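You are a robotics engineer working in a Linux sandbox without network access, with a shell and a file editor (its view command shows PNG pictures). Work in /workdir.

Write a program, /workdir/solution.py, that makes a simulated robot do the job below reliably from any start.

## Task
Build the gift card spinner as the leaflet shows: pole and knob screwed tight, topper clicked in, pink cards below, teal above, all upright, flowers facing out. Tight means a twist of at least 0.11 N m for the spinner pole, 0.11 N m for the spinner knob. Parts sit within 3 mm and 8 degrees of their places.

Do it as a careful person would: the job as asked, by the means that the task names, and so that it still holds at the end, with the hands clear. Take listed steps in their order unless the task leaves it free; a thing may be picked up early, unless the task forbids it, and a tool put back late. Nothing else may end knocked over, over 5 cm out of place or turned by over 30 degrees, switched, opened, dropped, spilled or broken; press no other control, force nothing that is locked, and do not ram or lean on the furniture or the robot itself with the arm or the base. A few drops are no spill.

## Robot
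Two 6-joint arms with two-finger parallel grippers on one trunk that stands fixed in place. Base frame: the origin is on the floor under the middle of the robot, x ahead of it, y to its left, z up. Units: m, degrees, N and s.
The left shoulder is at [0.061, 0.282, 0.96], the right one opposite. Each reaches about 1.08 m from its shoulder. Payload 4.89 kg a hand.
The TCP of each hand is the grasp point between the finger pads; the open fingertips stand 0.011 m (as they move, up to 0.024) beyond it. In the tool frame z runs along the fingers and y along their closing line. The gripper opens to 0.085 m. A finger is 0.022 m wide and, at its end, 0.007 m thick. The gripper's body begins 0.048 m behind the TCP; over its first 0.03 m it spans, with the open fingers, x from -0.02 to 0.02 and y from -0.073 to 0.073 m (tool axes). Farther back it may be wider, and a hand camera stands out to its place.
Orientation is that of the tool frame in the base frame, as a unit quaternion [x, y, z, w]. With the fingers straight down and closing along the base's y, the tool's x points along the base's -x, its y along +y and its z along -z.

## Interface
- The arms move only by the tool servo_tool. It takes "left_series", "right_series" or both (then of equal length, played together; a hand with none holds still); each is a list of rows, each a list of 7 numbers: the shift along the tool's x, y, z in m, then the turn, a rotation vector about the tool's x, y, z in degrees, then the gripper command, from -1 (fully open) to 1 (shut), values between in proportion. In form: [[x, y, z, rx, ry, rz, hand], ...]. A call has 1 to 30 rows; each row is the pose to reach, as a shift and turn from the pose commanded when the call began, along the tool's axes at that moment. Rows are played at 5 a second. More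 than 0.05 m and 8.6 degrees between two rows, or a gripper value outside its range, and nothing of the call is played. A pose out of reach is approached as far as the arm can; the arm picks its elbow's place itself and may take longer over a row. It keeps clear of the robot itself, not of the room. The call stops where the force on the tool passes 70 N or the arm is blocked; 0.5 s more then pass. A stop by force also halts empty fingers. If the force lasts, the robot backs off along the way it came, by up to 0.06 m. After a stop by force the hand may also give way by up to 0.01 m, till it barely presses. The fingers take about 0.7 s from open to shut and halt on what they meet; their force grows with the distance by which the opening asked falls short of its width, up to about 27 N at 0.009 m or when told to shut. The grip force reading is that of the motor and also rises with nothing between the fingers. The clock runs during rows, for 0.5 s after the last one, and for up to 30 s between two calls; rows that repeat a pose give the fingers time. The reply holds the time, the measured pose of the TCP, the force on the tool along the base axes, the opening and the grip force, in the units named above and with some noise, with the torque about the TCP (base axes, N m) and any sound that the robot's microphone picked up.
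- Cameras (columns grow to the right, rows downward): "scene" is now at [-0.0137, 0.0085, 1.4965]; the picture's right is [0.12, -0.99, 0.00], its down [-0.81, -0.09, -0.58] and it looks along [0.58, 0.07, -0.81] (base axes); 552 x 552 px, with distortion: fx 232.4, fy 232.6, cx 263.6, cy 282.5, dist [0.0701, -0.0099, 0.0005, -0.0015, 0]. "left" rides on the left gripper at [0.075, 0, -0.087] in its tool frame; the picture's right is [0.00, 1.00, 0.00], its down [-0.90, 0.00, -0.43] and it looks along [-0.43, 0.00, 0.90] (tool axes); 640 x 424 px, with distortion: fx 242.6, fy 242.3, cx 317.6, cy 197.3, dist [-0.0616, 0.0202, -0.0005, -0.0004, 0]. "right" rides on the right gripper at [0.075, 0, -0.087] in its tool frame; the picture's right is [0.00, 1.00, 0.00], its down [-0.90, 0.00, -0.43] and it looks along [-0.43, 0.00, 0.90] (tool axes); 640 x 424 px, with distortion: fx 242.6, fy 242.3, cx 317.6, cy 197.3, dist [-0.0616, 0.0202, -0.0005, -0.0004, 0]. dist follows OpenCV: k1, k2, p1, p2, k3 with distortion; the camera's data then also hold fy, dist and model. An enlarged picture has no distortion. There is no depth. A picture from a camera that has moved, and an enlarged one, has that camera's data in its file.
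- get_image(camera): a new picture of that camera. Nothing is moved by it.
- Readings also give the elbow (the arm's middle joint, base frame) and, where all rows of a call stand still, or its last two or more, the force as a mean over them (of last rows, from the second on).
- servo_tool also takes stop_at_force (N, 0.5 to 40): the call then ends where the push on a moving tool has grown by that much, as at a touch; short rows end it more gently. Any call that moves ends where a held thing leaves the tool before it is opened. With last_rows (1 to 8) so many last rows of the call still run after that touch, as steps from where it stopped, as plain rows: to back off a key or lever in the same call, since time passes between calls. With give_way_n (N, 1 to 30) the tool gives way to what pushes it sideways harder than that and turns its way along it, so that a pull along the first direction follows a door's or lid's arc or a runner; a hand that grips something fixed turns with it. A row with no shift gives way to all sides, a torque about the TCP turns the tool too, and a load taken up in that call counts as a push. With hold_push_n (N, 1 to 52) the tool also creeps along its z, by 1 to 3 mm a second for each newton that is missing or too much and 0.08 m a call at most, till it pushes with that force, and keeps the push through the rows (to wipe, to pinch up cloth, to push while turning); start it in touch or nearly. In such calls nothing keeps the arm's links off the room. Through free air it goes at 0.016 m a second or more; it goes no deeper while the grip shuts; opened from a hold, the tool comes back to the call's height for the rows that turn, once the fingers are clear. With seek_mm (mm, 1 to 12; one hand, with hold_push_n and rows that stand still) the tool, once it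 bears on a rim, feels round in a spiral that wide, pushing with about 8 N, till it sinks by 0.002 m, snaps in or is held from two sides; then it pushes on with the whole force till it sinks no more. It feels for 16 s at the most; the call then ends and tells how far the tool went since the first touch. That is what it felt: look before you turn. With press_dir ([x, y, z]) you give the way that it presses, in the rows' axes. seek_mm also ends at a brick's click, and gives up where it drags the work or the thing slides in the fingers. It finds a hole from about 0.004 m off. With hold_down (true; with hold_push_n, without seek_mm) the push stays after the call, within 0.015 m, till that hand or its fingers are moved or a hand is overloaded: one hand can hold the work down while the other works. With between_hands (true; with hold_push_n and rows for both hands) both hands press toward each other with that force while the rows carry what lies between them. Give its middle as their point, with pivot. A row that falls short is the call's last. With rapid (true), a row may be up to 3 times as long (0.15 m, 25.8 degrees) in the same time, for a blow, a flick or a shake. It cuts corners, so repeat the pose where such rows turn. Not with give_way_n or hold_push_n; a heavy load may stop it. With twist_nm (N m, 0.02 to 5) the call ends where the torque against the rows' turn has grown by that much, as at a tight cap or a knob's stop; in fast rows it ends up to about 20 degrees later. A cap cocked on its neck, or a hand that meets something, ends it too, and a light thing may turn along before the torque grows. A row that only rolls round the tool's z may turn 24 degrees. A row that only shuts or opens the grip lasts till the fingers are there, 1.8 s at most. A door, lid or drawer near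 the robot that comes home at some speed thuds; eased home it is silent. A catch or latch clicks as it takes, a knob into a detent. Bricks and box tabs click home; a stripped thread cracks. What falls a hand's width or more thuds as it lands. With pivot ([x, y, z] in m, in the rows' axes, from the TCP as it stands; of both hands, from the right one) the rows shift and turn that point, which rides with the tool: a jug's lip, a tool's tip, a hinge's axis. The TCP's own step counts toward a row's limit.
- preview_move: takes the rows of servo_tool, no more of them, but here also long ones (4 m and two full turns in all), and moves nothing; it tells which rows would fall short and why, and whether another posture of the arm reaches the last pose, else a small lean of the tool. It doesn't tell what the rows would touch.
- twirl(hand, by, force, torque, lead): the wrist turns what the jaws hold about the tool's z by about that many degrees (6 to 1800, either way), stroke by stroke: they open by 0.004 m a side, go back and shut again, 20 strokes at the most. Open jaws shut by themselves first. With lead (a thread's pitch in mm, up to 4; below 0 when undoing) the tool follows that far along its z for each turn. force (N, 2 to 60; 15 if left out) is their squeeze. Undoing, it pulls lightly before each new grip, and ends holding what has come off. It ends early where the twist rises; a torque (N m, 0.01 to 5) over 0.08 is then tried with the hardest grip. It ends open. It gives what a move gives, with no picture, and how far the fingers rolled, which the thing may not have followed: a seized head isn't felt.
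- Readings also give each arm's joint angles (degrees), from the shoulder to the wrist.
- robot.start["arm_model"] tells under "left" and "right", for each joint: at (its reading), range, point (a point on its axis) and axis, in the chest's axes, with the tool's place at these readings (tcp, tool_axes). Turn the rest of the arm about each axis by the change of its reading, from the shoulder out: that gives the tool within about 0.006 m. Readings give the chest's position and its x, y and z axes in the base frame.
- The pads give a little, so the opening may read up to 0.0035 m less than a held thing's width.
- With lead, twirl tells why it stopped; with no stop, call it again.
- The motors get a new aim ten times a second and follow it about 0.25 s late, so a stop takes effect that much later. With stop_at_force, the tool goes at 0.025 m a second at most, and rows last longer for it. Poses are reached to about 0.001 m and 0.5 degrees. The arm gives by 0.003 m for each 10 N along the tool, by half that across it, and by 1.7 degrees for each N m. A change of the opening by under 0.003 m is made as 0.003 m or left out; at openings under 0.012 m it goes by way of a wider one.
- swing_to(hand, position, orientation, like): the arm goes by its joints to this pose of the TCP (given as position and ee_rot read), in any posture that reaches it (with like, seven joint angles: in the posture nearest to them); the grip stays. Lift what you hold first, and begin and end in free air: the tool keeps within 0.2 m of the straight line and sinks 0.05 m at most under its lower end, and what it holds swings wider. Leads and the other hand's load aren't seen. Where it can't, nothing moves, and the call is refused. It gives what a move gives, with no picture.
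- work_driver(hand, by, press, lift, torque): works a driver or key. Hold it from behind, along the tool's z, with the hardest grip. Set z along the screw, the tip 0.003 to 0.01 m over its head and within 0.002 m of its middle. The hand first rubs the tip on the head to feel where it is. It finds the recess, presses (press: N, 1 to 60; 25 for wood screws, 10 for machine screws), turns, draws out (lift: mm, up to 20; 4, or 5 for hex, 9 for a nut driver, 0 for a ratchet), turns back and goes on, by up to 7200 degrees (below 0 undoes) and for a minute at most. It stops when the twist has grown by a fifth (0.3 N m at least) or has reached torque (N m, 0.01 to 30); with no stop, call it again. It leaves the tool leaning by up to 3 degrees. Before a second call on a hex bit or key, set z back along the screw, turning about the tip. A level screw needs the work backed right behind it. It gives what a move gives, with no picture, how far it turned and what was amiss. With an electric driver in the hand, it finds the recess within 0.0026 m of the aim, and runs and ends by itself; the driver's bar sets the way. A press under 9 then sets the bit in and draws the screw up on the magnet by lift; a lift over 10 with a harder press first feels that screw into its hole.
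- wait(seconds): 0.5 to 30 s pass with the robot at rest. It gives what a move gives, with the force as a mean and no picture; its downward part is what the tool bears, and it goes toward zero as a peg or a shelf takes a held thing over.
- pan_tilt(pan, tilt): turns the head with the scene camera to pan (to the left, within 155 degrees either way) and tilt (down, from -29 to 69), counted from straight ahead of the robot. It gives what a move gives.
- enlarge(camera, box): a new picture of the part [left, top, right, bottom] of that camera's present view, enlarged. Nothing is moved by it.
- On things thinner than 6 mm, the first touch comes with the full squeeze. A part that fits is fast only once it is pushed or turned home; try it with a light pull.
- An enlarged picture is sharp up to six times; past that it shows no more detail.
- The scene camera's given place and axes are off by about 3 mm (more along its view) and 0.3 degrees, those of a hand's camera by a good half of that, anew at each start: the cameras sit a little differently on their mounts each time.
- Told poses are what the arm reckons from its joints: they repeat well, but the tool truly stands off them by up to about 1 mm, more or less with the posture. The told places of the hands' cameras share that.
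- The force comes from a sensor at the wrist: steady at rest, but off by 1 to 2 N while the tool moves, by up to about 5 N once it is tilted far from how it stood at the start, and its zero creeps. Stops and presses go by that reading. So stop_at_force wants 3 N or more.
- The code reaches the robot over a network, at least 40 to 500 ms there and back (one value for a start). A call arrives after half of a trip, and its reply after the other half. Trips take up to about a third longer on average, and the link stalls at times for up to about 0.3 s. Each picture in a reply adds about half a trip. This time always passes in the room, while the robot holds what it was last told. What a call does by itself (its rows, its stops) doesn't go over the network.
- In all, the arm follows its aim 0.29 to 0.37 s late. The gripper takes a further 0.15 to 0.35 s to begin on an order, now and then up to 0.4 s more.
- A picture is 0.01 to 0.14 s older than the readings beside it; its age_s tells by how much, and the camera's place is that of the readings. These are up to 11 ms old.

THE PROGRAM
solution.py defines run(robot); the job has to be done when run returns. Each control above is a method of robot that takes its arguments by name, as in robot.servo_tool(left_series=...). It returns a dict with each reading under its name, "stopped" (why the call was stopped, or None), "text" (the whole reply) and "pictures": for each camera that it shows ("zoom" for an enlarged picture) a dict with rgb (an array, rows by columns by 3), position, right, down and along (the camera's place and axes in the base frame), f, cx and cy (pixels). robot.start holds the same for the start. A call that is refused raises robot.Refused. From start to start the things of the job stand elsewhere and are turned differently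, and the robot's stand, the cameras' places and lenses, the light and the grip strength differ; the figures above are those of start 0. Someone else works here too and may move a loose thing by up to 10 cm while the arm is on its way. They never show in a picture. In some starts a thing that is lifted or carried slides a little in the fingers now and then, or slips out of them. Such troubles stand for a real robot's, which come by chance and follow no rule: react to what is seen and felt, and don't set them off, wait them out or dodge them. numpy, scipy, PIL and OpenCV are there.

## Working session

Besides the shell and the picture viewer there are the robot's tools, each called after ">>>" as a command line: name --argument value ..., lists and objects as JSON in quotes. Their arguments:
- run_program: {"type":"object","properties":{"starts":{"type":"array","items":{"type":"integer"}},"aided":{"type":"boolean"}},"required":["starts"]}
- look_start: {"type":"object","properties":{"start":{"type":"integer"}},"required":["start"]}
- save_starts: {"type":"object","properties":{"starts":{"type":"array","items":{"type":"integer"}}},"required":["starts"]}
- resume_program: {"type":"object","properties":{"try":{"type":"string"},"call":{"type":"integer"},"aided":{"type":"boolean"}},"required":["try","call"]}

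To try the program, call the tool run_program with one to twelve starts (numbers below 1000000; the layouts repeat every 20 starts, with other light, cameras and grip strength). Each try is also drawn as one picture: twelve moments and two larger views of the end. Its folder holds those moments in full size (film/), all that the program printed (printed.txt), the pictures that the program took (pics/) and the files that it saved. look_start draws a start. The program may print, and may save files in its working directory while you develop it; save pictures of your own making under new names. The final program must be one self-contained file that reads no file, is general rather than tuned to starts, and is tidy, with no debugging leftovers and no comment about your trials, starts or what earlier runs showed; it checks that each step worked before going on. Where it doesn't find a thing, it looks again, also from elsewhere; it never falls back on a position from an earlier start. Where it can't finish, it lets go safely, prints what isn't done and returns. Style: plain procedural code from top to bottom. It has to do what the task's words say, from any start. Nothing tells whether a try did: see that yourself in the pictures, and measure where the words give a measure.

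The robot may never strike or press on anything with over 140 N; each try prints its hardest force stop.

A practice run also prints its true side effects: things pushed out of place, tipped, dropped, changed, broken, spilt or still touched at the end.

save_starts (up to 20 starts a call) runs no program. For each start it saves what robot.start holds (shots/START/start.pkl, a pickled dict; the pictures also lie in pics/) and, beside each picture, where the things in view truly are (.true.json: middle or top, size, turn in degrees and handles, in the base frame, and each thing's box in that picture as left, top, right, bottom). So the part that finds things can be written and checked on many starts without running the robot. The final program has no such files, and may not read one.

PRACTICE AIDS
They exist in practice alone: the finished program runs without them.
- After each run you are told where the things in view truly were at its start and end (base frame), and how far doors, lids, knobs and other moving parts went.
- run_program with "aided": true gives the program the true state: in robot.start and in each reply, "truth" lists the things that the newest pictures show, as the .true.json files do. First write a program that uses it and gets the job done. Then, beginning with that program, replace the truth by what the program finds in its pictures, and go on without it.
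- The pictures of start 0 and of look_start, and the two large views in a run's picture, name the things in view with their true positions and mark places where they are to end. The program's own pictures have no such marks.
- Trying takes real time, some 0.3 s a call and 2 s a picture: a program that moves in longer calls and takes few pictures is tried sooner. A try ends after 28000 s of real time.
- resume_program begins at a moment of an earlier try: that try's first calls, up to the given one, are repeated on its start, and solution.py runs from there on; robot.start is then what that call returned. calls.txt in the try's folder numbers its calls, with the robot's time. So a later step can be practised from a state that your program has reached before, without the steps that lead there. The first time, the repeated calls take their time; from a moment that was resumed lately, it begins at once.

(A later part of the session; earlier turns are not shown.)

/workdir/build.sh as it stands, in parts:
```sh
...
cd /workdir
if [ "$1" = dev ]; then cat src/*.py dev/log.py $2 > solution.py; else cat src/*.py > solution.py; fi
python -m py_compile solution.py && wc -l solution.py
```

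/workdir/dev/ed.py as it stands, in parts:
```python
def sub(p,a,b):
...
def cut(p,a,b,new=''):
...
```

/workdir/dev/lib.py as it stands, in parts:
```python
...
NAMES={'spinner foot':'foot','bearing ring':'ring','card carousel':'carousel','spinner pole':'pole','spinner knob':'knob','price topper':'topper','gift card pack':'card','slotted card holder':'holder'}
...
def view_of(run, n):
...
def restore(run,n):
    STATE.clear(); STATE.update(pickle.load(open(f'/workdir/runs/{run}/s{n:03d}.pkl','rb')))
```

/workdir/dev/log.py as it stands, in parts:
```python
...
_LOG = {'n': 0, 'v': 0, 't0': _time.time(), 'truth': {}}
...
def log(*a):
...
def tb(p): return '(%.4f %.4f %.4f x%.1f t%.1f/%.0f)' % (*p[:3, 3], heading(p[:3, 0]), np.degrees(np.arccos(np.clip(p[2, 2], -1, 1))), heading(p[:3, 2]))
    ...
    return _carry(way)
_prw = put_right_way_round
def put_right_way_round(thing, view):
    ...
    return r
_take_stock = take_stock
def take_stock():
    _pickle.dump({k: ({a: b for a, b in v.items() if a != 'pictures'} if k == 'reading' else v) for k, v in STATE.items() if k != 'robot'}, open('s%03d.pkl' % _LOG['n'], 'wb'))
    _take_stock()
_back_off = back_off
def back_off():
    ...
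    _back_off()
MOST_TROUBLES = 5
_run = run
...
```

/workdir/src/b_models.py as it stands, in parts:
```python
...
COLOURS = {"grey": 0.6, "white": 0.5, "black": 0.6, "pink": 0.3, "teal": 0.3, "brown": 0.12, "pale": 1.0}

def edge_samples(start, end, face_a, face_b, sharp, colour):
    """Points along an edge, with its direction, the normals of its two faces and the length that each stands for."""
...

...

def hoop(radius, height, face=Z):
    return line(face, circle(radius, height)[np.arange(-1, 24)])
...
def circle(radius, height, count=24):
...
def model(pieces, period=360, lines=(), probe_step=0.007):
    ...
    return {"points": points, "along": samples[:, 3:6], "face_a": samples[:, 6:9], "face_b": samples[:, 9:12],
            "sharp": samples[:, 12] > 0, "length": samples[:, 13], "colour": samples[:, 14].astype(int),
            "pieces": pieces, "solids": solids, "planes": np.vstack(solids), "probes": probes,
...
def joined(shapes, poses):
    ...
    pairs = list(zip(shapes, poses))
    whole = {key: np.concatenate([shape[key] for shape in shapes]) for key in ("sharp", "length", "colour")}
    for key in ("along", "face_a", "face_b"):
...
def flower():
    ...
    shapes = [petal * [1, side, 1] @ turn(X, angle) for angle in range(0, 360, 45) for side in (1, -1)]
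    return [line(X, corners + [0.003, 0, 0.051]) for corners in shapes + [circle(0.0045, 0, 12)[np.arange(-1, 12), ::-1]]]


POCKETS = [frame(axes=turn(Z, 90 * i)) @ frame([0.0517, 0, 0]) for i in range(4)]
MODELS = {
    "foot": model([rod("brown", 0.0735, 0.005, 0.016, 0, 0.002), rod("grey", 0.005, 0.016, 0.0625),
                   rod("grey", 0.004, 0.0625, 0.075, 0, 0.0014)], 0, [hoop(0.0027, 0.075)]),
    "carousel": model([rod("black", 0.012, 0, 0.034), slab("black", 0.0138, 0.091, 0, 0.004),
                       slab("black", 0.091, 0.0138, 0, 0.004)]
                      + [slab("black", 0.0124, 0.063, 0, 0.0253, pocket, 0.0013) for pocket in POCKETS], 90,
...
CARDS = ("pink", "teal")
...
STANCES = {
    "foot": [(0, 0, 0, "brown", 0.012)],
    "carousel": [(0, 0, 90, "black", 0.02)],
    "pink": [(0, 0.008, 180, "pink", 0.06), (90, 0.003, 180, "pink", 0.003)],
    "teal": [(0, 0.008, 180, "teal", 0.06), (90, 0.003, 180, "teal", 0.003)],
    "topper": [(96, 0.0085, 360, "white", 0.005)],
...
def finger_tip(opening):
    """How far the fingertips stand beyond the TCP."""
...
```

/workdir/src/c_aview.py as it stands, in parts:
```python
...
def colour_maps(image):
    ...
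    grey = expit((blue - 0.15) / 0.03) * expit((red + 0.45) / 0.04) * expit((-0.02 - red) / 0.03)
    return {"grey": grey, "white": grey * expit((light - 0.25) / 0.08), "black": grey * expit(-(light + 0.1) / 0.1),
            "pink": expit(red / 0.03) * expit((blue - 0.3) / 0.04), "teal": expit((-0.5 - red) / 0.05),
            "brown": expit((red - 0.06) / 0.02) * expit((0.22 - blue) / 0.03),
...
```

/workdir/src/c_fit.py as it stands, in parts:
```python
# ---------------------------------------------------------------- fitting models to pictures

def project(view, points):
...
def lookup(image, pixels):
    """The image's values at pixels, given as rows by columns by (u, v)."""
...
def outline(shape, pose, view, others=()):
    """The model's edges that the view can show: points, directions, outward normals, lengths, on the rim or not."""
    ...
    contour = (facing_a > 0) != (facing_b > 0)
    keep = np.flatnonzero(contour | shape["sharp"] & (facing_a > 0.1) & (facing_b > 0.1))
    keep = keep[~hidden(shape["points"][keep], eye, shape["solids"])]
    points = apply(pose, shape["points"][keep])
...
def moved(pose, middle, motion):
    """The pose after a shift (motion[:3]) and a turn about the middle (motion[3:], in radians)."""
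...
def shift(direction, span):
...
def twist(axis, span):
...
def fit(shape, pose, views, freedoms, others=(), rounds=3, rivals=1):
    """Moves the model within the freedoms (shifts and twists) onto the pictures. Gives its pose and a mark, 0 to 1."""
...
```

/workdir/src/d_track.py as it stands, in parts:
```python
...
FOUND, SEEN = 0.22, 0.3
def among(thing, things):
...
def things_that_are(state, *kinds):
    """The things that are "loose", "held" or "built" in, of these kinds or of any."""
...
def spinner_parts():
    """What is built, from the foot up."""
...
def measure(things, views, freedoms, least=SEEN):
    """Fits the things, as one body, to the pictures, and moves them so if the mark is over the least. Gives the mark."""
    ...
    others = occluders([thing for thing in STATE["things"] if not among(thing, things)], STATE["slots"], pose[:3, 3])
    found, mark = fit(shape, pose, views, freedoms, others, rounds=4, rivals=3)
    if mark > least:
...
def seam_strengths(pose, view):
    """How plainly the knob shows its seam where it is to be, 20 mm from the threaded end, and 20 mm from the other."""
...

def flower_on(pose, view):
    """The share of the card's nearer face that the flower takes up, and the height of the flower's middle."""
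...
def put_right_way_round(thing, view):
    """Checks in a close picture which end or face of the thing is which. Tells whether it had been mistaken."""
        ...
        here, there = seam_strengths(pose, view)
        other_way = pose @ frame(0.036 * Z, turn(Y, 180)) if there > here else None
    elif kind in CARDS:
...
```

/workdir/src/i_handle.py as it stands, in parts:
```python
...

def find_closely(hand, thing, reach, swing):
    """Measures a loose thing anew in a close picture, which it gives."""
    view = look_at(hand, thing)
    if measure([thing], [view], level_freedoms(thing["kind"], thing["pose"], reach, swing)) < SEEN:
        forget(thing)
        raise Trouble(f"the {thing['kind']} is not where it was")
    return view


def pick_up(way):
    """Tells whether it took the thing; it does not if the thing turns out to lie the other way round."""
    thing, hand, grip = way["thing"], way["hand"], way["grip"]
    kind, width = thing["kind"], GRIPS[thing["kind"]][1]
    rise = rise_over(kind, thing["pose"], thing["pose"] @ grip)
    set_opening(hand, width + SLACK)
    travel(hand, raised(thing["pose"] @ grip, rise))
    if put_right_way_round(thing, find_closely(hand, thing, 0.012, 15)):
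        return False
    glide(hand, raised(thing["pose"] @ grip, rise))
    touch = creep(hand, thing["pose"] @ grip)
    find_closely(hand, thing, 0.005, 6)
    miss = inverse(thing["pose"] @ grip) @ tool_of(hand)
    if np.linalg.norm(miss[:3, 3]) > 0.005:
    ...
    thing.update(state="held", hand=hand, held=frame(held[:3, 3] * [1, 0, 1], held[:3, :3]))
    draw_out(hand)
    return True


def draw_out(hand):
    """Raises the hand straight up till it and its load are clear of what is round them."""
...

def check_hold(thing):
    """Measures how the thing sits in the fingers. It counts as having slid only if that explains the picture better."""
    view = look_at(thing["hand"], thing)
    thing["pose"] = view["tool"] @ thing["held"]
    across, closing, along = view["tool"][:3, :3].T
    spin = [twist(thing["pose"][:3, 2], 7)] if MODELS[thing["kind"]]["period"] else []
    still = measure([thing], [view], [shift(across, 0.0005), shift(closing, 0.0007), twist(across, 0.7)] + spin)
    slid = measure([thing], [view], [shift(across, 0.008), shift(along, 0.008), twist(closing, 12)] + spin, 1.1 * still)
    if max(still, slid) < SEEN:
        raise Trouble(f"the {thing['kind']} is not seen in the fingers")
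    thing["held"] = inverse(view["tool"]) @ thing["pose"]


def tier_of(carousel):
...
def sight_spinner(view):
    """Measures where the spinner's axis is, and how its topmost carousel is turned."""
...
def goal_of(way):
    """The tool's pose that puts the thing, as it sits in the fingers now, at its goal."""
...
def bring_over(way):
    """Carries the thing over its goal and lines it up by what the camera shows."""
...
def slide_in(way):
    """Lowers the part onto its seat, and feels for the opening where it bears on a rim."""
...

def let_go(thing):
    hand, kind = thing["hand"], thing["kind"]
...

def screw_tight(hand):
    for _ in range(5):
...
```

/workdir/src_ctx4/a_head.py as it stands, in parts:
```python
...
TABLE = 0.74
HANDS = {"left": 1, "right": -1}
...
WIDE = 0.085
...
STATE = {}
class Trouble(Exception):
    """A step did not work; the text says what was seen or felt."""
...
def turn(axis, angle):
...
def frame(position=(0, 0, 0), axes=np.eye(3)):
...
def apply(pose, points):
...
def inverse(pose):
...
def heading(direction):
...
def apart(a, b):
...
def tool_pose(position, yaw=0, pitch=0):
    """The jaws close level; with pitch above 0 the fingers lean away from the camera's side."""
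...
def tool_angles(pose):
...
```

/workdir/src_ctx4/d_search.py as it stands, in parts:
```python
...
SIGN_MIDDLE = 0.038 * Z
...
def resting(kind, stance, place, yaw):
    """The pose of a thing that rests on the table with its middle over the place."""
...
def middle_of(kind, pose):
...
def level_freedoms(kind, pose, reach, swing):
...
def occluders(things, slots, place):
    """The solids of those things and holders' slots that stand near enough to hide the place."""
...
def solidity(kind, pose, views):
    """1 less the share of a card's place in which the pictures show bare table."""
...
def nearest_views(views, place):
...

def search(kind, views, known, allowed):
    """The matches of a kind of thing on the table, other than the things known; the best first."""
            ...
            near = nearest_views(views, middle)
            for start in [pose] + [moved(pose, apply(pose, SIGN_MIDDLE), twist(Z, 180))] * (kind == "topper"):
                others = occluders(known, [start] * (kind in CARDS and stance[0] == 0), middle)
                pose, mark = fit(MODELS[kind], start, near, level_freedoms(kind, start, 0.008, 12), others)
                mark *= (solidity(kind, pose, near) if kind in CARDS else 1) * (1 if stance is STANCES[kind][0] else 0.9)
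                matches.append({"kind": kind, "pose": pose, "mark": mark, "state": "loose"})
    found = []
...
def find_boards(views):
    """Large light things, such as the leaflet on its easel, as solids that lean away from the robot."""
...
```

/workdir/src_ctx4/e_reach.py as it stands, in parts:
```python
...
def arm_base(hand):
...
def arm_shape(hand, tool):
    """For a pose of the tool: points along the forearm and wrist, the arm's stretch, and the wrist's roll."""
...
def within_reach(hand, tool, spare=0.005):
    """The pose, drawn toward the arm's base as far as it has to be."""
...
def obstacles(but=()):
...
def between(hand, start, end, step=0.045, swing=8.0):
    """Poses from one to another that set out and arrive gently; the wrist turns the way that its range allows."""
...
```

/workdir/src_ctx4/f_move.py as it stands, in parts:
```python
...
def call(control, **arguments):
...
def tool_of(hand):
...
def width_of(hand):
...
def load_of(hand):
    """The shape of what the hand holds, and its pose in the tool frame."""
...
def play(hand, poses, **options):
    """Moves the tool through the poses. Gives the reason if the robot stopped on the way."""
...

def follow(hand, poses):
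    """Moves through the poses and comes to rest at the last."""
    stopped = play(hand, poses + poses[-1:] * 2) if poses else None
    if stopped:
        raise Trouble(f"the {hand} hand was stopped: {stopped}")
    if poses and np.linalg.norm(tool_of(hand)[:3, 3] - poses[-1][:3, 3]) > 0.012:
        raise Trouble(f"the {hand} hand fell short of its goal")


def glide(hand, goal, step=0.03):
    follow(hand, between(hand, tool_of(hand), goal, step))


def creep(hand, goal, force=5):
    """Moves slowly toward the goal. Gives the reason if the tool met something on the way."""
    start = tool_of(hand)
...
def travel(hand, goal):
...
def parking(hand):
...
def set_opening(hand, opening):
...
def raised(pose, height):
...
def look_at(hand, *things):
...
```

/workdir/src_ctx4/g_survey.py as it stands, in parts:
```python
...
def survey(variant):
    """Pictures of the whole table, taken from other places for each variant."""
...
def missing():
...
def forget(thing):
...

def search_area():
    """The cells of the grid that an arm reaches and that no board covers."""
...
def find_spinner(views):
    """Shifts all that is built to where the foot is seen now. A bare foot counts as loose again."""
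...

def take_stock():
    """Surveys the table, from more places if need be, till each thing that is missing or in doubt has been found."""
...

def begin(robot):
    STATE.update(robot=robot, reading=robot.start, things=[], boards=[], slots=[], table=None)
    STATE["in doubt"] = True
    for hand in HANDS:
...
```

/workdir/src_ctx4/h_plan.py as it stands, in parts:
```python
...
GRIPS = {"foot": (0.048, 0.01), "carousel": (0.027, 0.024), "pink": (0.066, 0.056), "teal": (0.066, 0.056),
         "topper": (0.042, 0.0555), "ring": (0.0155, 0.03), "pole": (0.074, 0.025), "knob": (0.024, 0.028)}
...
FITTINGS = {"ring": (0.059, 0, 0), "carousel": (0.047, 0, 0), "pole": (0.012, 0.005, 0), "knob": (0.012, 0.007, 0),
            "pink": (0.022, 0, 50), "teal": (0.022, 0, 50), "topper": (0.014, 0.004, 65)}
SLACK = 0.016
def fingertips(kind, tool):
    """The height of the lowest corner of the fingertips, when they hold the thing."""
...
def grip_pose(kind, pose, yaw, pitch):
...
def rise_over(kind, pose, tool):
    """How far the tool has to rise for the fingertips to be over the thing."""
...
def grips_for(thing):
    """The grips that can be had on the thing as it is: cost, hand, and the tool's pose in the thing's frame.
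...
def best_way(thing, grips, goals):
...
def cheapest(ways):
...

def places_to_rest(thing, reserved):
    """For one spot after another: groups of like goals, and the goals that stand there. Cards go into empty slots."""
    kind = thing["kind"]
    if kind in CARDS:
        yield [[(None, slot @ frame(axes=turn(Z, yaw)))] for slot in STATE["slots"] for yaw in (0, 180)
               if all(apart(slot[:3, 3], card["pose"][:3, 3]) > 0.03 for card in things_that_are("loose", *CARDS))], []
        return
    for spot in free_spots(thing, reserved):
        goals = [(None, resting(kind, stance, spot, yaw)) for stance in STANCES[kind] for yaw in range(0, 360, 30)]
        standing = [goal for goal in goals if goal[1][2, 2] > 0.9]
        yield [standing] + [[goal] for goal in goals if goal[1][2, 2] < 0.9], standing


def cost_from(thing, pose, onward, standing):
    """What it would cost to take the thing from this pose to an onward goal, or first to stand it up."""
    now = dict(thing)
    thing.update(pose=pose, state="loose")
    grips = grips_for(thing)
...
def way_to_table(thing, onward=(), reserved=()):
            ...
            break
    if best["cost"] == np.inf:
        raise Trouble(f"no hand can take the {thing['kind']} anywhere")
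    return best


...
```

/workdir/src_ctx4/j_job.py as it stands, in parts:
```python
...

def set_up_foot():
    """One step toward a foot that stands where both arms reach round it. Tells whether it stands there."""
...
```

```bash
cd /workdir && grep -h "heard" runs/014_*/log.txt | sed 's/^\[[^]]*\] *//' | cut -c1-60 | sort | uniq -c; cat > /tmp/e.py <<'EOF'
exec(open('/workdir/dev/ed.py').read())
sub('d_track.py','frame(0.036 * Z, turn(Y, 180))','frame(0.036 * Z, turn(X, 180))')
sub('d_track.py','rounds=4, rivals=3)','rounds=4, rivals=2 * len(freedoms) - 1)')
sub('c_aview.py','''    return {"grey": grey, "white": grey * expit((light - 0.25) / 0.08), "black": grey * expit(-(light + 0.1) / 0.1),
''','''    bright = 0.6 * expit((light - 0.25) / 0.08) + 0.4 * expit((light + 0.35) / 0.08)
    return {"grey": grey, "white": grey * bright, "black": grey * expit(-(light + 0.1) / 0.1),
''')
sub('b_models.py','''(0, 0.008, 180, "pink", 0.06), (90''','''(0, 0.008, 180, "pink", 0.06), (0, 0, 180, "pink", 0.052), (90''')
sub('b_models.py','''(0, 0.008, 180, "teal", 0.06), (90''','''(0, 0.008, 180, "teal", 0.06), (0, 0, 180, "teal", 0.052), (90''')
sub('d_search.py','''                others = occluders(known, [start] * (kind in CARDS and stance[0] == 0), middle)
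                pose, mark = fit(MODELS[kind], start, near, level_freedoms(kind, start, 0.008, 12), others)
                mark *= (solidity(kind, pose, near) if kind in CARDS else 1) * (1 if stance is STANCES[kind][0] else 0.9)
''','''                others = occluders(known, [start] * (kind in CARDS and stance is STANCES[kind][0]), middle)
                pose, mark = fit(MODELS[kind], start, near, level_freedoms(kind, start, 0.008, 12), others, rivals=2)
                mark *= (solidity(kind, pose, near) if kind in CARDS else 1) * (1 if stance is STANCES[kind][0] else 0.9)
''')
sub('d_search.py','''            for start in [pose] + [moved(pose, apply(pose, SIGN_MIDDLE), twist(Z, 180))] * (kind == "topper"):
''','''            for start in likenesses(kind, pose):
''')
sub('d_search.py','def search(kind','''def likenesses(kind, pose):
    """The pose, and those in which the thing has much the same outline: with another face or end foremost."""
    if kind == "topper":
        return [pose, moved(pose, apply(pose, SIGN_MIDDLE), twist(Z, 180))]
    if kind in CARDS:
        ends = [np.eye(4)] + [frame(0.076 * Z, turn(X, 180))] * int(pose[2, 2] < 0.9)
        return [pose @ end @ frame(axes=turn(Z, face)) for end in ends for face in (0, 180)]
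    return [pose]


def search(kind''')
EOF
python /tmp/e.py
cat > dev/t19.py <<'EOF'
# t19.py kinds run... : re-runs the recorded searches; prints the marks of true and false matches
exec(open('/workdir/dev/lib.py').read())
import re
kinds=sys.argv[1].split(',')
for run in sys.argv[2:]:
    done=set()
    for l in open(f'runs/{run}/log.txt'):
        m=re.match(r'\[(\d+) .*search (\w+) (\[[\d, ]+\])',l)
        if not m: continue
        ns=eval(m[3]); 
        if len(ns)>10 or tuple(ns) in done: continue
        done.add(tuple(ns)); s=max(int(x[-7:-4]) for x in glob.glob(f'runs/{run}/s*.pkl') if int(x[-7:-4])<ns[0]); restore(run,s)
        todo=[k for k in missing() if k in kinds or kinds==['all']]
        if not todo: continue
        views=[view_of('runs/'+run,n) for n in ns]; STATE['boards']=find_boards(views); out=[]
        for k,count in missing().items():
            if k not in todo and len(STATE['things'])>9: continue
            F=search(k,views,STATE['things'],search_area()); STATE['things']+=F[:count]
            tr={(tuple(x['centre']),x['yaw']) for v in views for x in v['truth'] if NAMES.get(x['name'],'block' if 'block' in x['name'] else '')==('card' if k in CARDS else k)}
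            def d(x):
                e=min((np.linalg.norm(c-middle_of(k,x['pose'])) for c,_ in tr),default=1)
                return '%.2f'%x['mark']+('' if e<.004 else '(%d)'%(1000*e))+('b' if k in CARDS and x['pose'][0,0]>0 else '')+('t' if k in CARDS and x['pose'][2,3]<.745 else '')
            if k in todo: out.append(k+' '+' '.join(d(x) for x in F[:count])+' /'+' '.join(d(x) for x in F[count:count+1]))
        print(run[4:],ns[0],' | '.join(out),flush=True)
EOF
export OMP_NUM_THREADS=1 OPENBLAS_NUM_THREADS=1; time (python dev/t19.py all 014_start{0,1,3,4} > /tmp/a.txt 2>&1 &  python dev/t19.py all 014_start{5,7,8,9} > /tmp/b.txt 2>&1; wait); cat /tmp/a.txt /tmp/b.txt
```

```text
      1 FOLLOW 20 (0.7034 -0.3362 0.8684 y20.4 p0.0) (0.6635 0.0060 
      1 FOLLOW 21 (0.7908 0.4202 0.8683 y2.7 p0.2) (0.6823 0.0777 0.
      1 FOLLOW 35 (0.9005 -0.0531 0.8030 y60.0 p9.5) (0.7910 -0.3343
      4 reply servo_tool ['heard: snap'] 
      1 reply servo_tool ['heard: thud', 'stopped in row 14 (right h
      1 reply servo_tool ['heard: thud', 'stopped in row 15 (right h
      1 reply servo_tool ['heard: thud', 'stopped in row 16 (left ha
start0 14 foot 0.62 /0.18(644) | carousel 0.57 0.54 /0.21(103) | pink 0.71b 0.54 0.51b 0.50b /0.25(318) | teal 0.62 0.60b 0.51b 0.42b /0.22(308)bt | topper 0.65 /0.47(21) | ring 0.63 /0.34(463) | pole 0.46 /0.28(214) | block 0.53 /0.30(346) | knob 0.67 /
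start0 217 carousel 0.58 /0.19(615)
start0 332 teal 0.69bt /0.23(316)
start0 406 teal 0.54bt /0.22(414)b
start1 14 foot 0.62 /0.24(650) | carousel 0.59 0.58 /0.22(728) | pink 0.67b 0.62b 0.57b 0.53 /0.31(569) | teal 0.81b 0.61b 0.53b 0.52b /0.26(363) | topper 0.71 /0.61(17) | ring 0.64 /0.34(461) | pole 0.44 /0.41(484) | block 0.57 /0.30(347) | knob 0.68 /0.13(578)
start1 47 carousel 0.62 /0.25(104)
start3 14 foot 0.59 /0.16(467) | carousel 0.57 0.55 /0.20(582) | pink 0.62b 0.58b 0.56b 0.52b /0.23(31)b | teal 0.62 0.60b 0.59b 0.53b /0.30(352) | topper 0.68 /0.61(18) | ring 0.62 /0.34(610) | pole 0.43 /0.31(947) | block 0.51 /0.25(665) | knob 0.73 /0.15(610)
start3 113 carousel 0.57 /0.20(540)
start4 14 foot 0.65 /0.12(267) | carousel 0.58 0.54 /0.20(489) | pink 0.61b 0.61b 0.60b 0.42b /0.21(22)b | teal 0.63b 0.61 0.59b 0.54b /0.22(284)b | topper 0.64 /0.58(19) | ring 0.63 /0.42(200) | pole 0.41 /0.32(202) | block 0.46 /0.26(533) | knob 0.61 /
start4 68 ring 0.63 /0.41(274)
start4 193 pink 0.61t /0.31(294)b
start4 315 carousel 0.20(691) /0.19(709)
start4 395 carousel 0.21(769) /0.20(692)
start4 475 carousel 0.20(691) /0.19(709)
start5 14 foot 0.64 /0.23(983) | carousel 0.57 0.55 /0.23(614) | pink 0.68b 0.64 0.58 0.57 /0.44(524) | teal 0.63 0.59 0.55b 0.53b /0.29(43)bt | topper 0.69 /0.59(18) | ring 0.65 /0.38(177) | pole 0.46 /0.31(443) | block 0.46 /0.32(106) | knob 0.74 /0.30(580)
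start5 206 knob 0.71 /0.26(647)
start7 14 foot 0.65 /0.20(633) | carousel 0.56 0.51 /0.20(104) | pink 0.62 0.52b 0.52b 0.51b /0.24(32) | teal 0.56 0.54b 0.52 0.50b /0.17(286)t | topper 0.64 /0.60(18) | ring 0.61 /0.29(410) | pole 0.44 /0.32(969) | block 0.52 /0.26(379) | knob 0.72 /0.12(680)
start8 14 foot 0.64 /0.22(622) | carousel 0.56 0.55 /0.22(103) | pink 0.70 0.61 0.60 0.53 /0.20(302)bt | teal 0.59 0.59 0.53 0.50 /0.20(341)b | topper 0.72 /0.63(20) | ring 0.62 /0.36(397) | pole 0.45 /0.34(410) | block 0.57 /0.35(464) | knob 0.74 /0.34(723)
start9 14 foot 0.58 /0.24(568) | carousel 0.55 0.54 /0.17(102) | pink 0.63b 0.60 0.59b 0.57b /0.42(568)b | teal 0.60 0.59 0.58b 0.53b /0.16(22)bt | topper 0.71 /0.63(18) | ring 0.62 /0.38(623) | pole 0.45 /0.34(410) | block 0.56 /0.35(394) | knob 0.71 /0.37(640)
real	2m28.396s
user	4m15.513s
sys	0m1.831s
```

```bash
cd /workdir && cat > /tmp/e.py <<'EOF'
exec(open('/workdir/dev/ed.py').read())
# fine lines
cut('b_models.py','def edge_samples','def hoop','''def edge_samples(start, end, face_a, face_b, coarsest, colour):
    """Points along an edge, with its direction, the normals of its two faces, the length that each stands for, and
    the size of the coarsest pixels that show it where it is not on the outline."""
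    length = np.linalg.norm(end - start)
    count = max(1, round(length / 0.0025))
    return [[*(start + (end - start) * share), *(end - start) / length, *face_a, *face_b, coarsest, length / count,
             list(COLOURS).index(colour)] for share in (np.arange(count) + 0.5) / count]


def line(face, corners, coarsest=1.0):
    """A line that shows on a face, such as the rim of a hole."""
    return [sample for start, end in itertools.pairwise(np.array(corners))
            for sample in edge_samples(start, end, face, face, coarsest, "grey")]


''')
sub('b_models.py','"sharp": samples[:, 12] > 0,','"coarsest": samples[:, 12],')
sub('b_models.py','for key in ("sharp", "length"','for key in ("coarsest", "length"')
sub('b_models.py','''    return [line(X, corners + [0.003, 0, 0.051]) for corners in shapes + [circle(0.0045, 0, 12)[np.arange(-1, 12), ::-1]]]
''','''    heart = circle(0.0045, 0, 12)[np.arange(-1, 12), ::-1]
    return [line(X, corners + [0.003, 0, 0.051], 0.0005) for corners in shapes + [heart]]
''')
sub('c_fit.py','''    keep = np.flatnonzero(contour | shape["sharp"] & (facing_a > 0.1) & (facing_b > 0.1))
''','''    pixel = np.linalg.norm(eye - shape["middle"]) / view["f"]
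    keep = np.flatnonzero(contour | (shape["coarsest"] > pixel) & (facing_a > 0.1) & (facing_b > 0.1))
''')
cut('d_search.py','def likenesses','def search(kind','''def likenesses(kind, pose):
    """The pose, and for the topper that in which its sign lies the same and its peg points the other way."""
    return [pose] + [moved(pose, apply(pose, SIGN_MIDDLE), twist(Z, 180))] * (kind == "topper")


''')
sub('d_search.py','''                mark *= (solidity(kind, pose, near) if kind in CARDS else 1) * (1 if stance is STANCES[kind][0] else 0.9)
''','''                mark *= (solidity(kind, pose, near) if kind in CARDS else 1) * (1 if stance is STANCES[kind][0] else 0.9)
                mark *= likelihood(kind, middle)
''')
sub('d_search.py','def likenesses','''def likelihood(kind, place):
    """A match counts less at the very edge of the arms' reach, and where a close look has found no such thing."""
    beyond = min(apart(place, arm_base(hand)) for hand in HANDS) - 0.97
    refuted = any(kind == other and apart(place, there) < 0.02 for other, there in STATE["refuted"])
    return (1 - 4 * max(beyond, 0)) * (0.5 if refuted else 1)


def likenesses''')
cut('d_track.py','def flower_on','# ------' if False else None,'''def flower_share(pose, view):
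    """The share of the upper part of the card's nearer face that the flower takes up."""
    side = np.sign(apply(inverse(pose), view["pose"][:3, 3])[0])
    points = [[(0.003 * side, y, z) for z in np.linspace(0.036, 0.066, 25)] for y in np.linspace(-0.02, 0.02, 25)]
    logs = np.log(lookup(view["image"], project(view, apply(pose, points))) + 0.03)
    hue = logs[..., 0] - logs[..., 1]
    return np.mean(np.abs(hue - np.median(hue[[0, -1]])) > 0.25)


def right_way_round(kind, pose, view):
    """The thing's pose, with its ends or its faces swapped if a close picture shows that they were mistaken."""
    if kind == "knob":
        here, there = seam_strengths(pose, view)
        return pose @ frame(0.036 * Z, turn(X, 180)) if there > here else pose
    if kind in CARDS:
        other_end = pose @ frame(0.076 * Z, turn(X, 180))
        if pose[2, 2] < 0.9 and flower_share(other_end, view) > max(flower_share(pose, view), 0.3):
            pose = other_end
        facing = apply(inverse(pose), view["pose"][:3, 3])[0] > 0
        return pose if facing == (flower_share(pose, view) > 0.3) else pose @ frame(axes=turn(Z, 180))
    if kind == "topper" and pose[2, 2] < 0.9:
        fits = [fit(MODELS[kind], start, [view], level_freedoms(kind, pose, 0.008, 8))
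                for start in likenesses(kind, pose)]
        return fits[1][0] if fits[1][1] > fits[0][1] else pose
    return pose


''')
cut('f_move.py','def follow','def glide','''def follow(hand, poses):
    """Moves through the poses and comes to rest at the last. After a push the arm is under tension, and the first
    move falls short by as much; so what is left is made up once."""
    goal = poses[-1]
    for _ in range(2):
        stopped = play(hand, poses + [goal] * 2)
        if stopped:
            raise Trouble(f"the {hand} hand was stopped: {stopped}")
        if np.linalg.norm(tool_of(hand)[:3, 3] - goal[:3, 3]) < 0.012:
            return
        poses = between(hand, tool_of(hand), goal, 0.01)
    raise Trouble(f"the {hand} hand fell short of its goal")


''')
cut('g_survey.py','def take_stock','def begin','''def find_in_place(kind, views):
    """The matches of the next part at its seats on the spinner, where it may have dropped in."""
    matches = []
    for host, seat in (goals[0] for goals in seats_for(kind) if next_part() == kind):
        pose = host["pose"] @ seat
        freedoms = [shift(Z, 0.008)] + ([twist(Z, MODELS[kind]["period"] / 2)] if kind in ("carousel", "topper") else [])
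        pose, mark = fit(MODELS[kind], pose, nearest_views(views, middle_of(kind, pose)), freedoms,
                         occluders(STATE["things"], [], pose[:3, 3]), rivals=3)
        matches.append({"kind": kind, "pose": pose, "state": "loose", "mark": mark * likelihood(kind, pose[:3, 3])})
    return matches


def take_stock():
    """Surveys the table, from more places if need be, till each thing that is missing or in doubt has been found."""
    views, new = [], []
    for _ in range(3):
        if not STATE["in doubt"] and set(missing()) <= {"block"}:
            break
        views += survey(next(STATE["variants"]))
        STATE["boards"] = find_boards(views)
        STATE["things"] = [thing for thing in STATE["things"] if not among(thing, new)]
        if things_that_are("built") and not find_spinner(views):
            continue
        for thing in things_that_are("loose"):
            near = nearest_views(views, middle_of(thing["kind"], thing["pose"]))
            if near and measure([thing], near, level_freedoms(thing["kind"], thing["pose"], 0.003, 3), 1) < FOUND:
                forget(thing)
        known = list(STATE["things"])
        for kind, count in missing().items():
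            matches = search(kind, views, STATE["things"], search_area())
            matches += find_in_place(kind, views) if next_part() == kind else []
            STATE["things"] += sorted((match for match in matches if match["mark"] > FOUND),
                                      key=lambda match: -match["mark"])[:count]
        new = [thing for thing in STATE["things"] if not among(thing, known)]
        STATE["in doubt"] = False
    for card in (thing for thing in new if thing["kind"] in CARDS and thing["pose"][2, 2] > 0.9):
        if abs(card["pose"][2, 3] - TABLE - STANCES["pink"][0][1]) < 0.001:
            card["pose"] = card["pose"] @ frame(axes=turn(Z, 180 * (card["pose"][0, 0] > 0)))
            STATE["slots"] = [slot for slot in STATE["slots"] if apart(slot[:3, 3], card["pose"][:3, 3]) > 0.035]
            STATE["slots"].append(card["pose"])
    if STATE["in doubt"] or set(missing()) - {"block"}:
        raise Trouble("not to be found: " + (", ".join(missing()) or "the spinner"))
    if STATE["table"] is None:
        STATE["table"] = ConvexHull(footprints(obstacles()[len(STATE["boards"]):])).equations


''')
sub('g_survey.py','for goals in seats_for(kind) if next_part() == kind):','for goals in seats_for(kind)):')
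sub('g_survey.py','''slots=[], table=None)
''','''slots=[], refuted=[], table=None,
                 variants=itertools.cycle((0, 1, -1)))
''')
cut('h_plan.py','def places_to_rest','def cost_from','''def places_to_rest(thing, reserved):
    """For one spot after another: groups of like goals, and the goals that stand there.
    Cards stand only in the empty slots of the holders."""
    kind, standing = thing["kind"], []
    if kind in CARDS:
        standing = [(None, slot @ frame(axes=turn(Z, yaw))) for slot in STATE["slots"] for yaw in (0, 180)
                    if all(apart(slot[:3, 3], card["pose"][:3, 3]) > 0.03 for card in things_that_are("loose", *CARDS))]
        yield [[goal] for goal in standing], standing
    for spot in free_spots(thing, reserved):
        poses = [resting(kind, stance, spot, yaw) for stance in STANCES[kind] for yaw in range(0, 360, 30)]
        lying = [[(None, pose @ frame(axes=turn(Z, face))) for face in (0, 180)] for pose in poses if pose[2, 2] < 0.9]
        if kind not in CARDS:
            standing = [(None, pose) for pose in poses if pose[2, 2] > 0.9]
        yield [standing] * (kind not in CARDS) + lying, standing


''')
sub('h_plan.py','''    if best["cost"] == np.inf:
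        raise Trouble''','''    if best["cost"] == np.inf:
        if thing["state"] == "loose":
            refute(thing)
        raise Trouble''')
sub('g_survey.py','def search_area','''def refute(thing):
    """Forgets a thing that is not as it seemed."""
    forget(thing)
    STATE["refuted"].append((thing["kind"], middle_of(thing["kind"], thing["pose"])))


def search_area''')
sub('i_handle.py','''        forget(thing)
        raise Trouble(f"the {thing['kind']} is not where it was")''','''        refute(thing)
        raise Trouble(f"the {thing['kind']} is not where it was")''')
sub('i_handle.py','''    if put_right_way_round(thing, find_closely(hand, thing, 0.012, 15)):
        return False
''','''    view = find_closely(hand, thing, 0.012, 15)
    seeming, thing["pose"] = thing["pose"], right_way_round(kind, thing["pose"], view)
    if thing["pose"] is not seeming:
        return False
''')
sub('i_handle.py','''    view = find_closely(hand, thing, 0.012, 15)
    seeming, thing["pose"] = thing["pose"], right_way_round(kind, thing["pose"], view)
    if thing["pose"] is not seeming:
        return False
''','''    if not find_closely(hand, thing, 0.012, 15):
        return False
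''')
cut('i_handle.py','def find_closely','def pick_up','''def find_closely(hand, thing, reach, swing):
    """Measures a loose thing anew in a close picture. Tells whether it lies the way round that it seemed to."""
    view, kind, seeming = look_at(hand, thing), thing["kind"], thing["pose"]
    mark = measure([thing], [view], level_freedoms(kind, seeming, reach, swing), 0.6 * SEEN)
    pose = right_way_round(kind, thing["pose"], view)
    same_way = pose is thing["pose"]
    if not same_way:
        thing["pose"] = pose
        mark = measure([thing], [view], level_freedoms(kind, pose, reach, swing))
    if mark < SEEN:
        thing["pose"] = seeming
        refute(thing)
        raise Trouble(f"the {kind} is not where it was")
    return same_way


''')
sub('i_handle.py','''    find_closely(hand, thing, 0.005, 6)
''','''    if measure([thing], [look_at(hand, thing)], level_freedoms(kind, thing["pose"], 0.005, 6)) < SEEN:
        raise Trouble(f"the {kind} is not seen between the fingers")
''')
sub('i_handle.py','''    draw_out(hand)
    return True
''','''    if kind != "foot" and creep(hand, raised(tool, 0.006), 6) and tool_of(hand)[2, 3] < tool[2, 3] + 0.004:
        let_go(thing)
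        raise Trouble(f"the {kind} does not come loose")
    draw_out(hand)
    return True
''') if False else None
sub('i_handle.py','''if MODELS[thing["kind"]]["period"] else []
''','''if thing["kind"] in ("carousel", *CARDS) else []
''')
sub('i_handle.py','''    if max(still, slid) < SEEN:
        raise Trouble(f"the {thing['kind']} is not seen in the fingers")
    thing["held"] = inverse(view["tool"]) @ thing["pose"]
''','''    thing["held"] = inverse(view["tool"]) @ thing["pose"]
    return max(still, slid) > SEEN
''')
sub('i_handle.py','''It counts as having slid only if that explains the picture better."""''','''It counts as having slid only if that explains the picture better.
    Tells whether it was seen."""''')
sub('i_handle.py','''        check_hold(thing)
        if way["host"]:
''','''        if not check_hold(thing) and way["host"]:
            thing["askew"] = True
            raise Trouble(f"the {thing['kind']} is not seen straight in the fingers")
        if way["host"]:
''')
cut('i_handle.py','def screw_tight',None,'''def set_down(way):
    """Lowers the thing till the table bears it, and lets go. One that sat askew in the fingers is looked for anew."""
    thing, hand, kind = way["thing"], way["hand"], way["thing"]["kind"]
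    askew, goal = thing.pop("askew", False), goal_of(way)
    creep(hand, raised(goal, -0.004), 14 if kind == "foot" else 4)
    if not askew and tool_of(hand)[2, 3] > goal[2, 3] + 0.008 and fingertips(kind, tool_of(hand)) > TABLE + 0.003:
        STATE["in doubt"] = True
        raise Trouble(f"the {kind} meets something over the table")
    let_go(thing)
    thing["pose"] = way["seat"]
    if askew:
        forget(thing)


def twirl(hand, **arguments):
    stopped = call("twirl", hand=hand, force=20, **arguments)["stopped"]
    STATE[hand]["opening"] = width_of(hand)
    return stopped


def screw_tight(way):
    """Takes the part anew, right over the spinner's axis, and turns it till it is tight. Tells whether it is."""
    hand, kind = way["hand"], way["thing"]["kind"]
    tool = grip_pose(kind, way["thing"]["pose"], tool_angles(tool_of(hand))[0], 0)
    glide(hand, frame([*tool[:2, 3], tool_of(hand)[2, 3]], tool[:3, :3]))
    creep(hand, tool)
    if tool_of(hand)[2, 3] > tool[2, 3] + 0.004:
        raise Trouble(f"the fingers do not get round the {kind}")
    stopped = None
    for _ in range(5):
        stopped = stopped or twirl(hand, by=1800, torque=0.2, lead=1.25)
    open_and_rise(hand, way["thing"])
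    return "torque" in (stopped or "")


def press_home(way):
    """Presses on the sign's top edge with the shut fingertips. Tells whether it was heard to click in."""
    hand, pose = way["hand"], way["thing"]["pose"]
    top, yaw = apply(pose, 0.055 * Z), heading(pose[:3, 0])
    tool = min((tool_pose(top + finger_tip(0) * Z, yaw + half) for half in (0, 180)),
               key=lambda tool: abs(arm_shape(hand, tool)[2]))
    travel(hand, raised(tool, 0.02))
    set_opening(hand, 0)
    creep(hand, raised(tool, -0.008))
    play(hand, [tool_of(hand)] * 15, hold_push_n=35)
    heard = any(sound in STATE["reading"]["text"] for sound in ("snap", "click"))
    glide(hand, raised(tool, 0.02), 0.012)
    set_opening(hand, WIDE)
    return heard


def height_off_seat(way):
    """Looks at the spinner and tells how far the part stands over its seat."""
    thing, hand, kind = way["thing"], way["hand"], way["thing"]["kind"]
    sight_spinner(look_at(hand, thing, *spinner_parts()))
    thing["pose"] = seat = way["host"]["pose"] @ way["seat"]
    view = look_at(hand, thing)
    if kind in CARDS:
        measure([thing], [view], [shift(seat[:3, 0], 0.002), shift(seat[:3, 1], 0.002), twist(seat[:3, 1], 5)])
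    elif MODELS[kind]["period"]:
        measure([thing], [view], [twist(Z, MODELS[kind]["period"] / 2)])
    seated = measure([thing], [view], [shift(Z, 0.001)])
    proud = measure([thing], [view], [shift(Z, 0.015)], max(1.1 * seated, SEEN))
    if max(seated, proud) < SEEN:
        forget(thing)
        raise Trouble(f"the {kind} is not seen on the spinner")
    return thing["pose"][2, 3] - seat[2, 3]


def make_fast(way):
    """Screws or presses home a part that stands at its place, if it needs that, and checks that it is seated."""
    thing, kind = way["thing"], way["thing"]["kind"]
    height, fast = height_off_seat(way), not FITTINGS[kind][1]
    if kind in ("pole", "knob") and height < FITTINGS[kind][1] + 0.004:
        fast = screw_tight(way)
        height = height_off_seat(way)
    elif kind == "topper" and height < FITTINGS[kind][1] + 0.004:
        fast = press_home(way)
        height = 0 if fast else height_off_seat(way)
        fast = fast or height < 0.0015
    if height > 0.0025 or not fast:
        raise Trouble(f"the {kind} is not home: it stands {1000 * height:.0f} mm over its seat")
    pose = way["host"]["pose"] @ way["seat"] if kind in CARDS else raised(thing["pose"], -height)
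    thing.update(state="built", host=way["host"], pose=pose)


def carry(way):
    """Takes the thing to its goal."""
    if way["thing"]["state"] == "held" or pick_up(way):
        bring_over(way)
        if way["host"]:
            slide_in(way)
            let_go(way["thing"])
            make_fast(way)
        else:
            set_down(way)


''')
cut('i_handle.py','def let_go','def set_down','''def open_and_rise(hand, thing):
    set_opening(hand, GRIPS[thing["kind"]][1] + SLACK)
    rise = rise_over(thing["kind"], thing["pose"], tool_of(hand))
    glide(hand, within_reach(hand, raised(tool_of(hand), rise), 0), 0.012)


def let_go(thing):
    thing.update(state="loose", pose=tool_of(thing["hand"]) @ thing["held"])
    open_and_rise(thing["hand"], thing)


''')
cut('j_job.py','def set_up_foot',None,'''def next_part():
    """The kind of part that goes onto the spinner next; None before the foot is set up and when all are on."""
    return [None, *ORDER, None][len(spinner_parts())]


def set_up_foot():
    """One step toward a foot that stands where both arms reach round it."""
    foot = next(thing for thing in STATE["things"] if thing["kind"] == "foot")
    spot, in_way = place_for_foot(foot)
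    goals = [(None, resting("foot", STANCES["foot"][0], spot, yaw)) for yaw in range(0, 360, 30)]
    held = things_that_are("held")
    if foot["state"] == "loose" and apart(spot, foot["pose"][:3, 3]) < 0.004 and not in_way and not held:
        foot["state"] = "built"
        return
    thing = (held + in_way + [foot])[0]
    way = best_way(foot, grips_for(foot), goals) if thing is foot else {"cost": np.inf}
    carry(way if way["cost"] < np.inf else way_to_table(thing, reserved=[(MODELS["foot"], goals[0][1])]))


def seats_for(kind):
    """The goals for the next part of a kind, in one list for each place that is still empty."""
    foot, carousels = things_that_are("built", "foot")[0], things_that_are("built", "carousel")
    top = max(carousels, key=lambda thing: thing["pose"][2, 3], default=None)
    if kind in CARDS:
        return [[(top, raised(pocket, 0.004))] for pocket in POCKETS
                if all(apart(apply(top["pose"], pocket[:3, 3]), card["pose"][:3, 3]) > 0.02 for card in tier_of(top))]
    if kind == "topper" or kind == "carousel" and top:
        height = 0.057 if kind == "topper" else 0.115
        return [[(top, frame(height * Z, turn(Z, yaw))) for yaw in range(0, 360, 90)]]
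    return [[(foot, frame(SEATS[kind] * Z, turn(Z, yaw))) for yaw in range(0, 360, 30)]]


def stands_at(thing, goal):
    """Whether a loose part stands so near its seat that it only has to be made fast."""
    kind, off = thing["kind"], inverse(goal[0]["pose"] @ goal[1]) @ thing["pose"]
    return (thing["state"] == "loose" and np.hypot(*off[:2, 3]) < 0.004 and off[2, 2] > 0.98
            and off[2, 3] < (FITTINGS[kind][1] + 0.004 if FITTINGS[kind][1] else 0.0025)
            and (kind not in CARDS or off[0, 0] > 0))


def add_part(kind):
    """One step toward the next part: into its place if one grip does that, else onto a handier spot.
    Of several places, it fills first the one that the fewest parts can reach."""
    loose, axis, places = things_that_are("loose", kind), spinner_parts()[0]["pose"][:3, 3], seats_for(kind)
    things = things_that_are("held") or [thing for thing in loose if apart(thing["pose"][:3, 3], axis) < 0.07] or loose
    there = [goal for goal in sum(places, []) if stands_at(things[0], goal)]
    if there:
        way = best_way(things[0], grips_for(things[0]), there)
        if way["cost"] < np.inf:
            set_opening(way["hand"], GRIPS[kind][1] + SLACK)
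            travel(way["hand"], raised(way["tool"], rise_over(kind, things[0]["pose"], way["tool"])))
            return make_fast(way)
    grips = [grips_for(thing) for thing in things]
    ways = [[best_way(thing, its, goals) for thing, its in zip(things, grips)] for goals in places]
    ways = [[way for way in row if way["cost"] < np.inf and not way["thing"].get("askew")] for row in ways]
    if any(ways):
        return carry(cheapest(min(filter(None, ways), key=lambda row: sum(way["cost"] < 12 for way in row))))
    return carry(way_to_table(max(zip(things, grips), key=lambda pair: len(pair[1]))[0], sum(places, [])))


def back_off():
    """After a mishap: finds out what the hands still hold, and raises them."""
    for hand in HANDS:
        for thing in things_that_are("held"):
            if thing["hand"] == hand and abs(width_of(hand) - GRIPS[thing["kind"]][1]) > 0.006:
                forget(thing)
        if not load_of(hand) and STATE[hand]["opening"] < width_of(hand) + 0.002:
            set_opening(hand, width_of(hand) + SLACK)
        if tool_of(hand)[2, 3] < 1.05:
            draw_out(hand)


def attempt(step, *arguments):
    """Takes a step. Tells whether it went as planned; if not, it says why."""
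    try:
        step(*arguments)
    except (Trouble, STATE["robot"].Refused) as trouble:
        print("Setback:", trouble)
        return False
    return True


def next_step():
    take_stock()
    if spinner_parts():
        add_part(next_part())
    else:
        set_up_foot()


def build():
    """Takes one step after another, and gives up after twelve in a row that add nothing to the spinner."""
    idle = 0
    while len(spinner_parts()) <= len(ORDER) and idle < 12:
        count = len(spinner_parts())
        if not attempt(next_step):
            attempt(back_off)
        idle = 0 if len(spinner_parts()) > count else idle + 1


def put_away(thing):
    thing["askew"] = True
    carry(way_to_table(thing))


def run(robot):
    begin(robot)
    if all(attempt(calibrate, hand) for hand in HANDS):
        build()
    for thing in things_that_are("held"):
        attempt(put_away, thing)
    for hand in HANDS:
        attempt(travel, hand, parking(hand))
    left = ORDER[max(len(spinner_parts()) - 1, 0):]
    print("Not done: " + ", ".join(left) if left else "The spinner is built.")
''')
# dev log
cut('dev/log.py','_prw = put','_take_stock =','''_prw = right_way_round
def right_way_round(kind, pose, view):
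    extra = np.round(seam_strengths(pose, view), 3) if kind == 'knob' else [round(flower_share(pose, view), 2)] if kind in CARDS else ''
    r = _prw(kind, pose, view)
    if r is not pose or len(extra): log('  way round', r is not pose, extra)
    return r
''')
cut('dev/log.py','_back_off = back_off','MOST_TROUBLES = 5','''_attempt = attempt
def attempt(step, *a):
    def logged():
        try: step(*a)
        except (Trouble, STATE['robot'].Refused) as e:
            log('TROUBLE', step.__name__, e); _LOG['troubles'] = _LOG.get('troubles', 0) + 1
            if _LOG['troubles'] > MOST_TROUBLES: raise RuntimeError('dev: too many troubles')
            raise
    return _attempt(logged)
_find_in_place = find_in_place
def find_in_place(kind, views):
    f = _find_in_place(kind, views); log('  in place', kind, [(tb(x['pose']), round(x['mark'], 2)) for x in f]); return f
''')
sub('dev/log.py','MOST_TROUBLES = 5','MOST_TROUBLES = 7')
sub('dev/log.py',"if k != 'robot'}","if k not in ('robot', 'variants')}")
sub('dev/lib.py',"STATE.clear(); STATE.update(pickle","STATE.clear(); STATE.update(refuted=[],variants=itertools.cycle((0,1,-1))); STATE.update(pickle")
EOF
python /tmp/e.py && ./build.sh dev && cat dev/sim.py | cut -c1-260
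```

```text
1633 solution.py
# kinematic dry run of the planner: sim.py starts...
__name__='x'
exec(open('/workdir/dev/layouts.py').read())
import pickle, traceback, os
class Refused(Exception): pass
class Fake:
    Refused=Refused
    def __init__(s,n):
        s.start=pickle.load(open(f'/workdir/shots/{n}/start.pkl','rb')); s.r={k:v for k,v in s.start.items() if k!='pictures'}; s.t=0; s.minclear=1
    def pose(s,h): return frame(s.r[h+'_position'],Rotation.from_quat(s.r[h+'_ee_rot']).as_matrix())
    def servo_tool(s,**k):
        h='left' if 'left_series' in k else 'right'; rows=np.array(k[h+'_series']); p0=s.pose(h); last=np.eye(4)
        assert len(rows)<=30
        for r in rows:
            q=frame(r[:3],Rotation.from_rotvec(r[3:6],degrees=True).as_matrix()); d=inverse(last)@q; last=q
            if np.linalg.norm(d[:3,3])>.05 or np.degrees(Rotation.from_matrix(d[:3,:3]).magnitude())>8.6: raise Refused('row too long')
            _,st,roll=arm_shape(h,p0@q)
            if st>.8145 or abs(roll)>173: print('   REACH',h,round(st,3),round(roll))
        p=p0@last; s.t+=len(rows)*.2+.8
        s.r=dict(s.r); s.r[h+'_position']=p[:3,3]; s.r[h+'_ee_rot']=Rotation.from_matrix(p[:3,:3]).as_quat(); w=(1-rows[-1,6])/2*.085
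        for t in STATE['things']:
            if t['state']=='held' and t['hand']==h or np.linalg.norm(apply(t['pose'],GRIPS.get(t['kind'],(9,))[0]*Z)-p[:3,3])<.025: w=max(w,GRIPS[t['kind']][1])
        s.r[h+'_grip_width']=w; s.r['stopped']=None
        return s.r
    def twirl(s,**k): s.t+=120; return {**s.r,'stopped':'torque'}
def calibrate(h): pass
def look_at(h,*t):
    for thing in things_that_are("held"): thing["pose"] = tool_of(thing["hand"]) @ thing["held"]
    return {'tool':tool_of(h)}
def measure(*a): return 1
def put_right_way_round(*a): return False
def take_stock():
    if STATE['things']: return
    cards=[]
    for t in layout(N):
        k=NAMES.get(t['name'])
        if k=='card': cards.append(tpose(t))
        elif k and k!='holder': STATE['things'].append(dict(kind=k,pose=tpose(t),state='loose'))
    rng=np.random.default_rng(N)
    for side in(1,-1):
        c=[p for p in cards if p[1,3]*side>0]
        for p,k in zip(c,rng.permutation(['pink','pink','teal','teal'])): STATE['things'].append(dict(kind=str(k),pose=p,state='loose')); STATE['slots'].append(p)
    x=max(.98,max(t['pose'][0,3] for t in STATE['things'] if abs(t['pose'][1,3])<.25)+.08)
    STATE['boards']=[(model([convex('white',[(a+l,y,z) for a in(x,x+.2) for y in(-.18,.18) for l,z in((0,TABLE),(.05,TABLE+.28))])],probe_step=.02),np.eye(4))]
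    STATE["table"] = ConvexHull(footprints(obstacles()[1:])).equations
    if len(STATE['things'])!=15: print('things',len(STATE['things']))
_carry=carry
def carry(way):
    t=way['thing']; a=tool_angles(t['pose']@way['grip']); b=tool_angles(way['tool'])
    if VERB or not way['host'] or way['cost']>9 or t['kind']=='topper': print(f"   {t['kind']} {way['hand']} {t['pose'][:2,3].round(2)} p{a[1]:.0f} -> {'spinner' if way['host'] else way['seat'][:2,3].round(2)} p{b[1]:.0f} cost {way['cost']:.1f}")
    return _carry(way)
VERB=os.environ.get('V')
for N in map(int,sys.argv[1:]):
    print('start',N); t0=time.time(); R=Fake(N)
    try: run(R)
    except Exception: traceback.print_exc()
    print('   sim %.0f cpu %.0f'%(R.t,time.time()-t0),flush=True)
```

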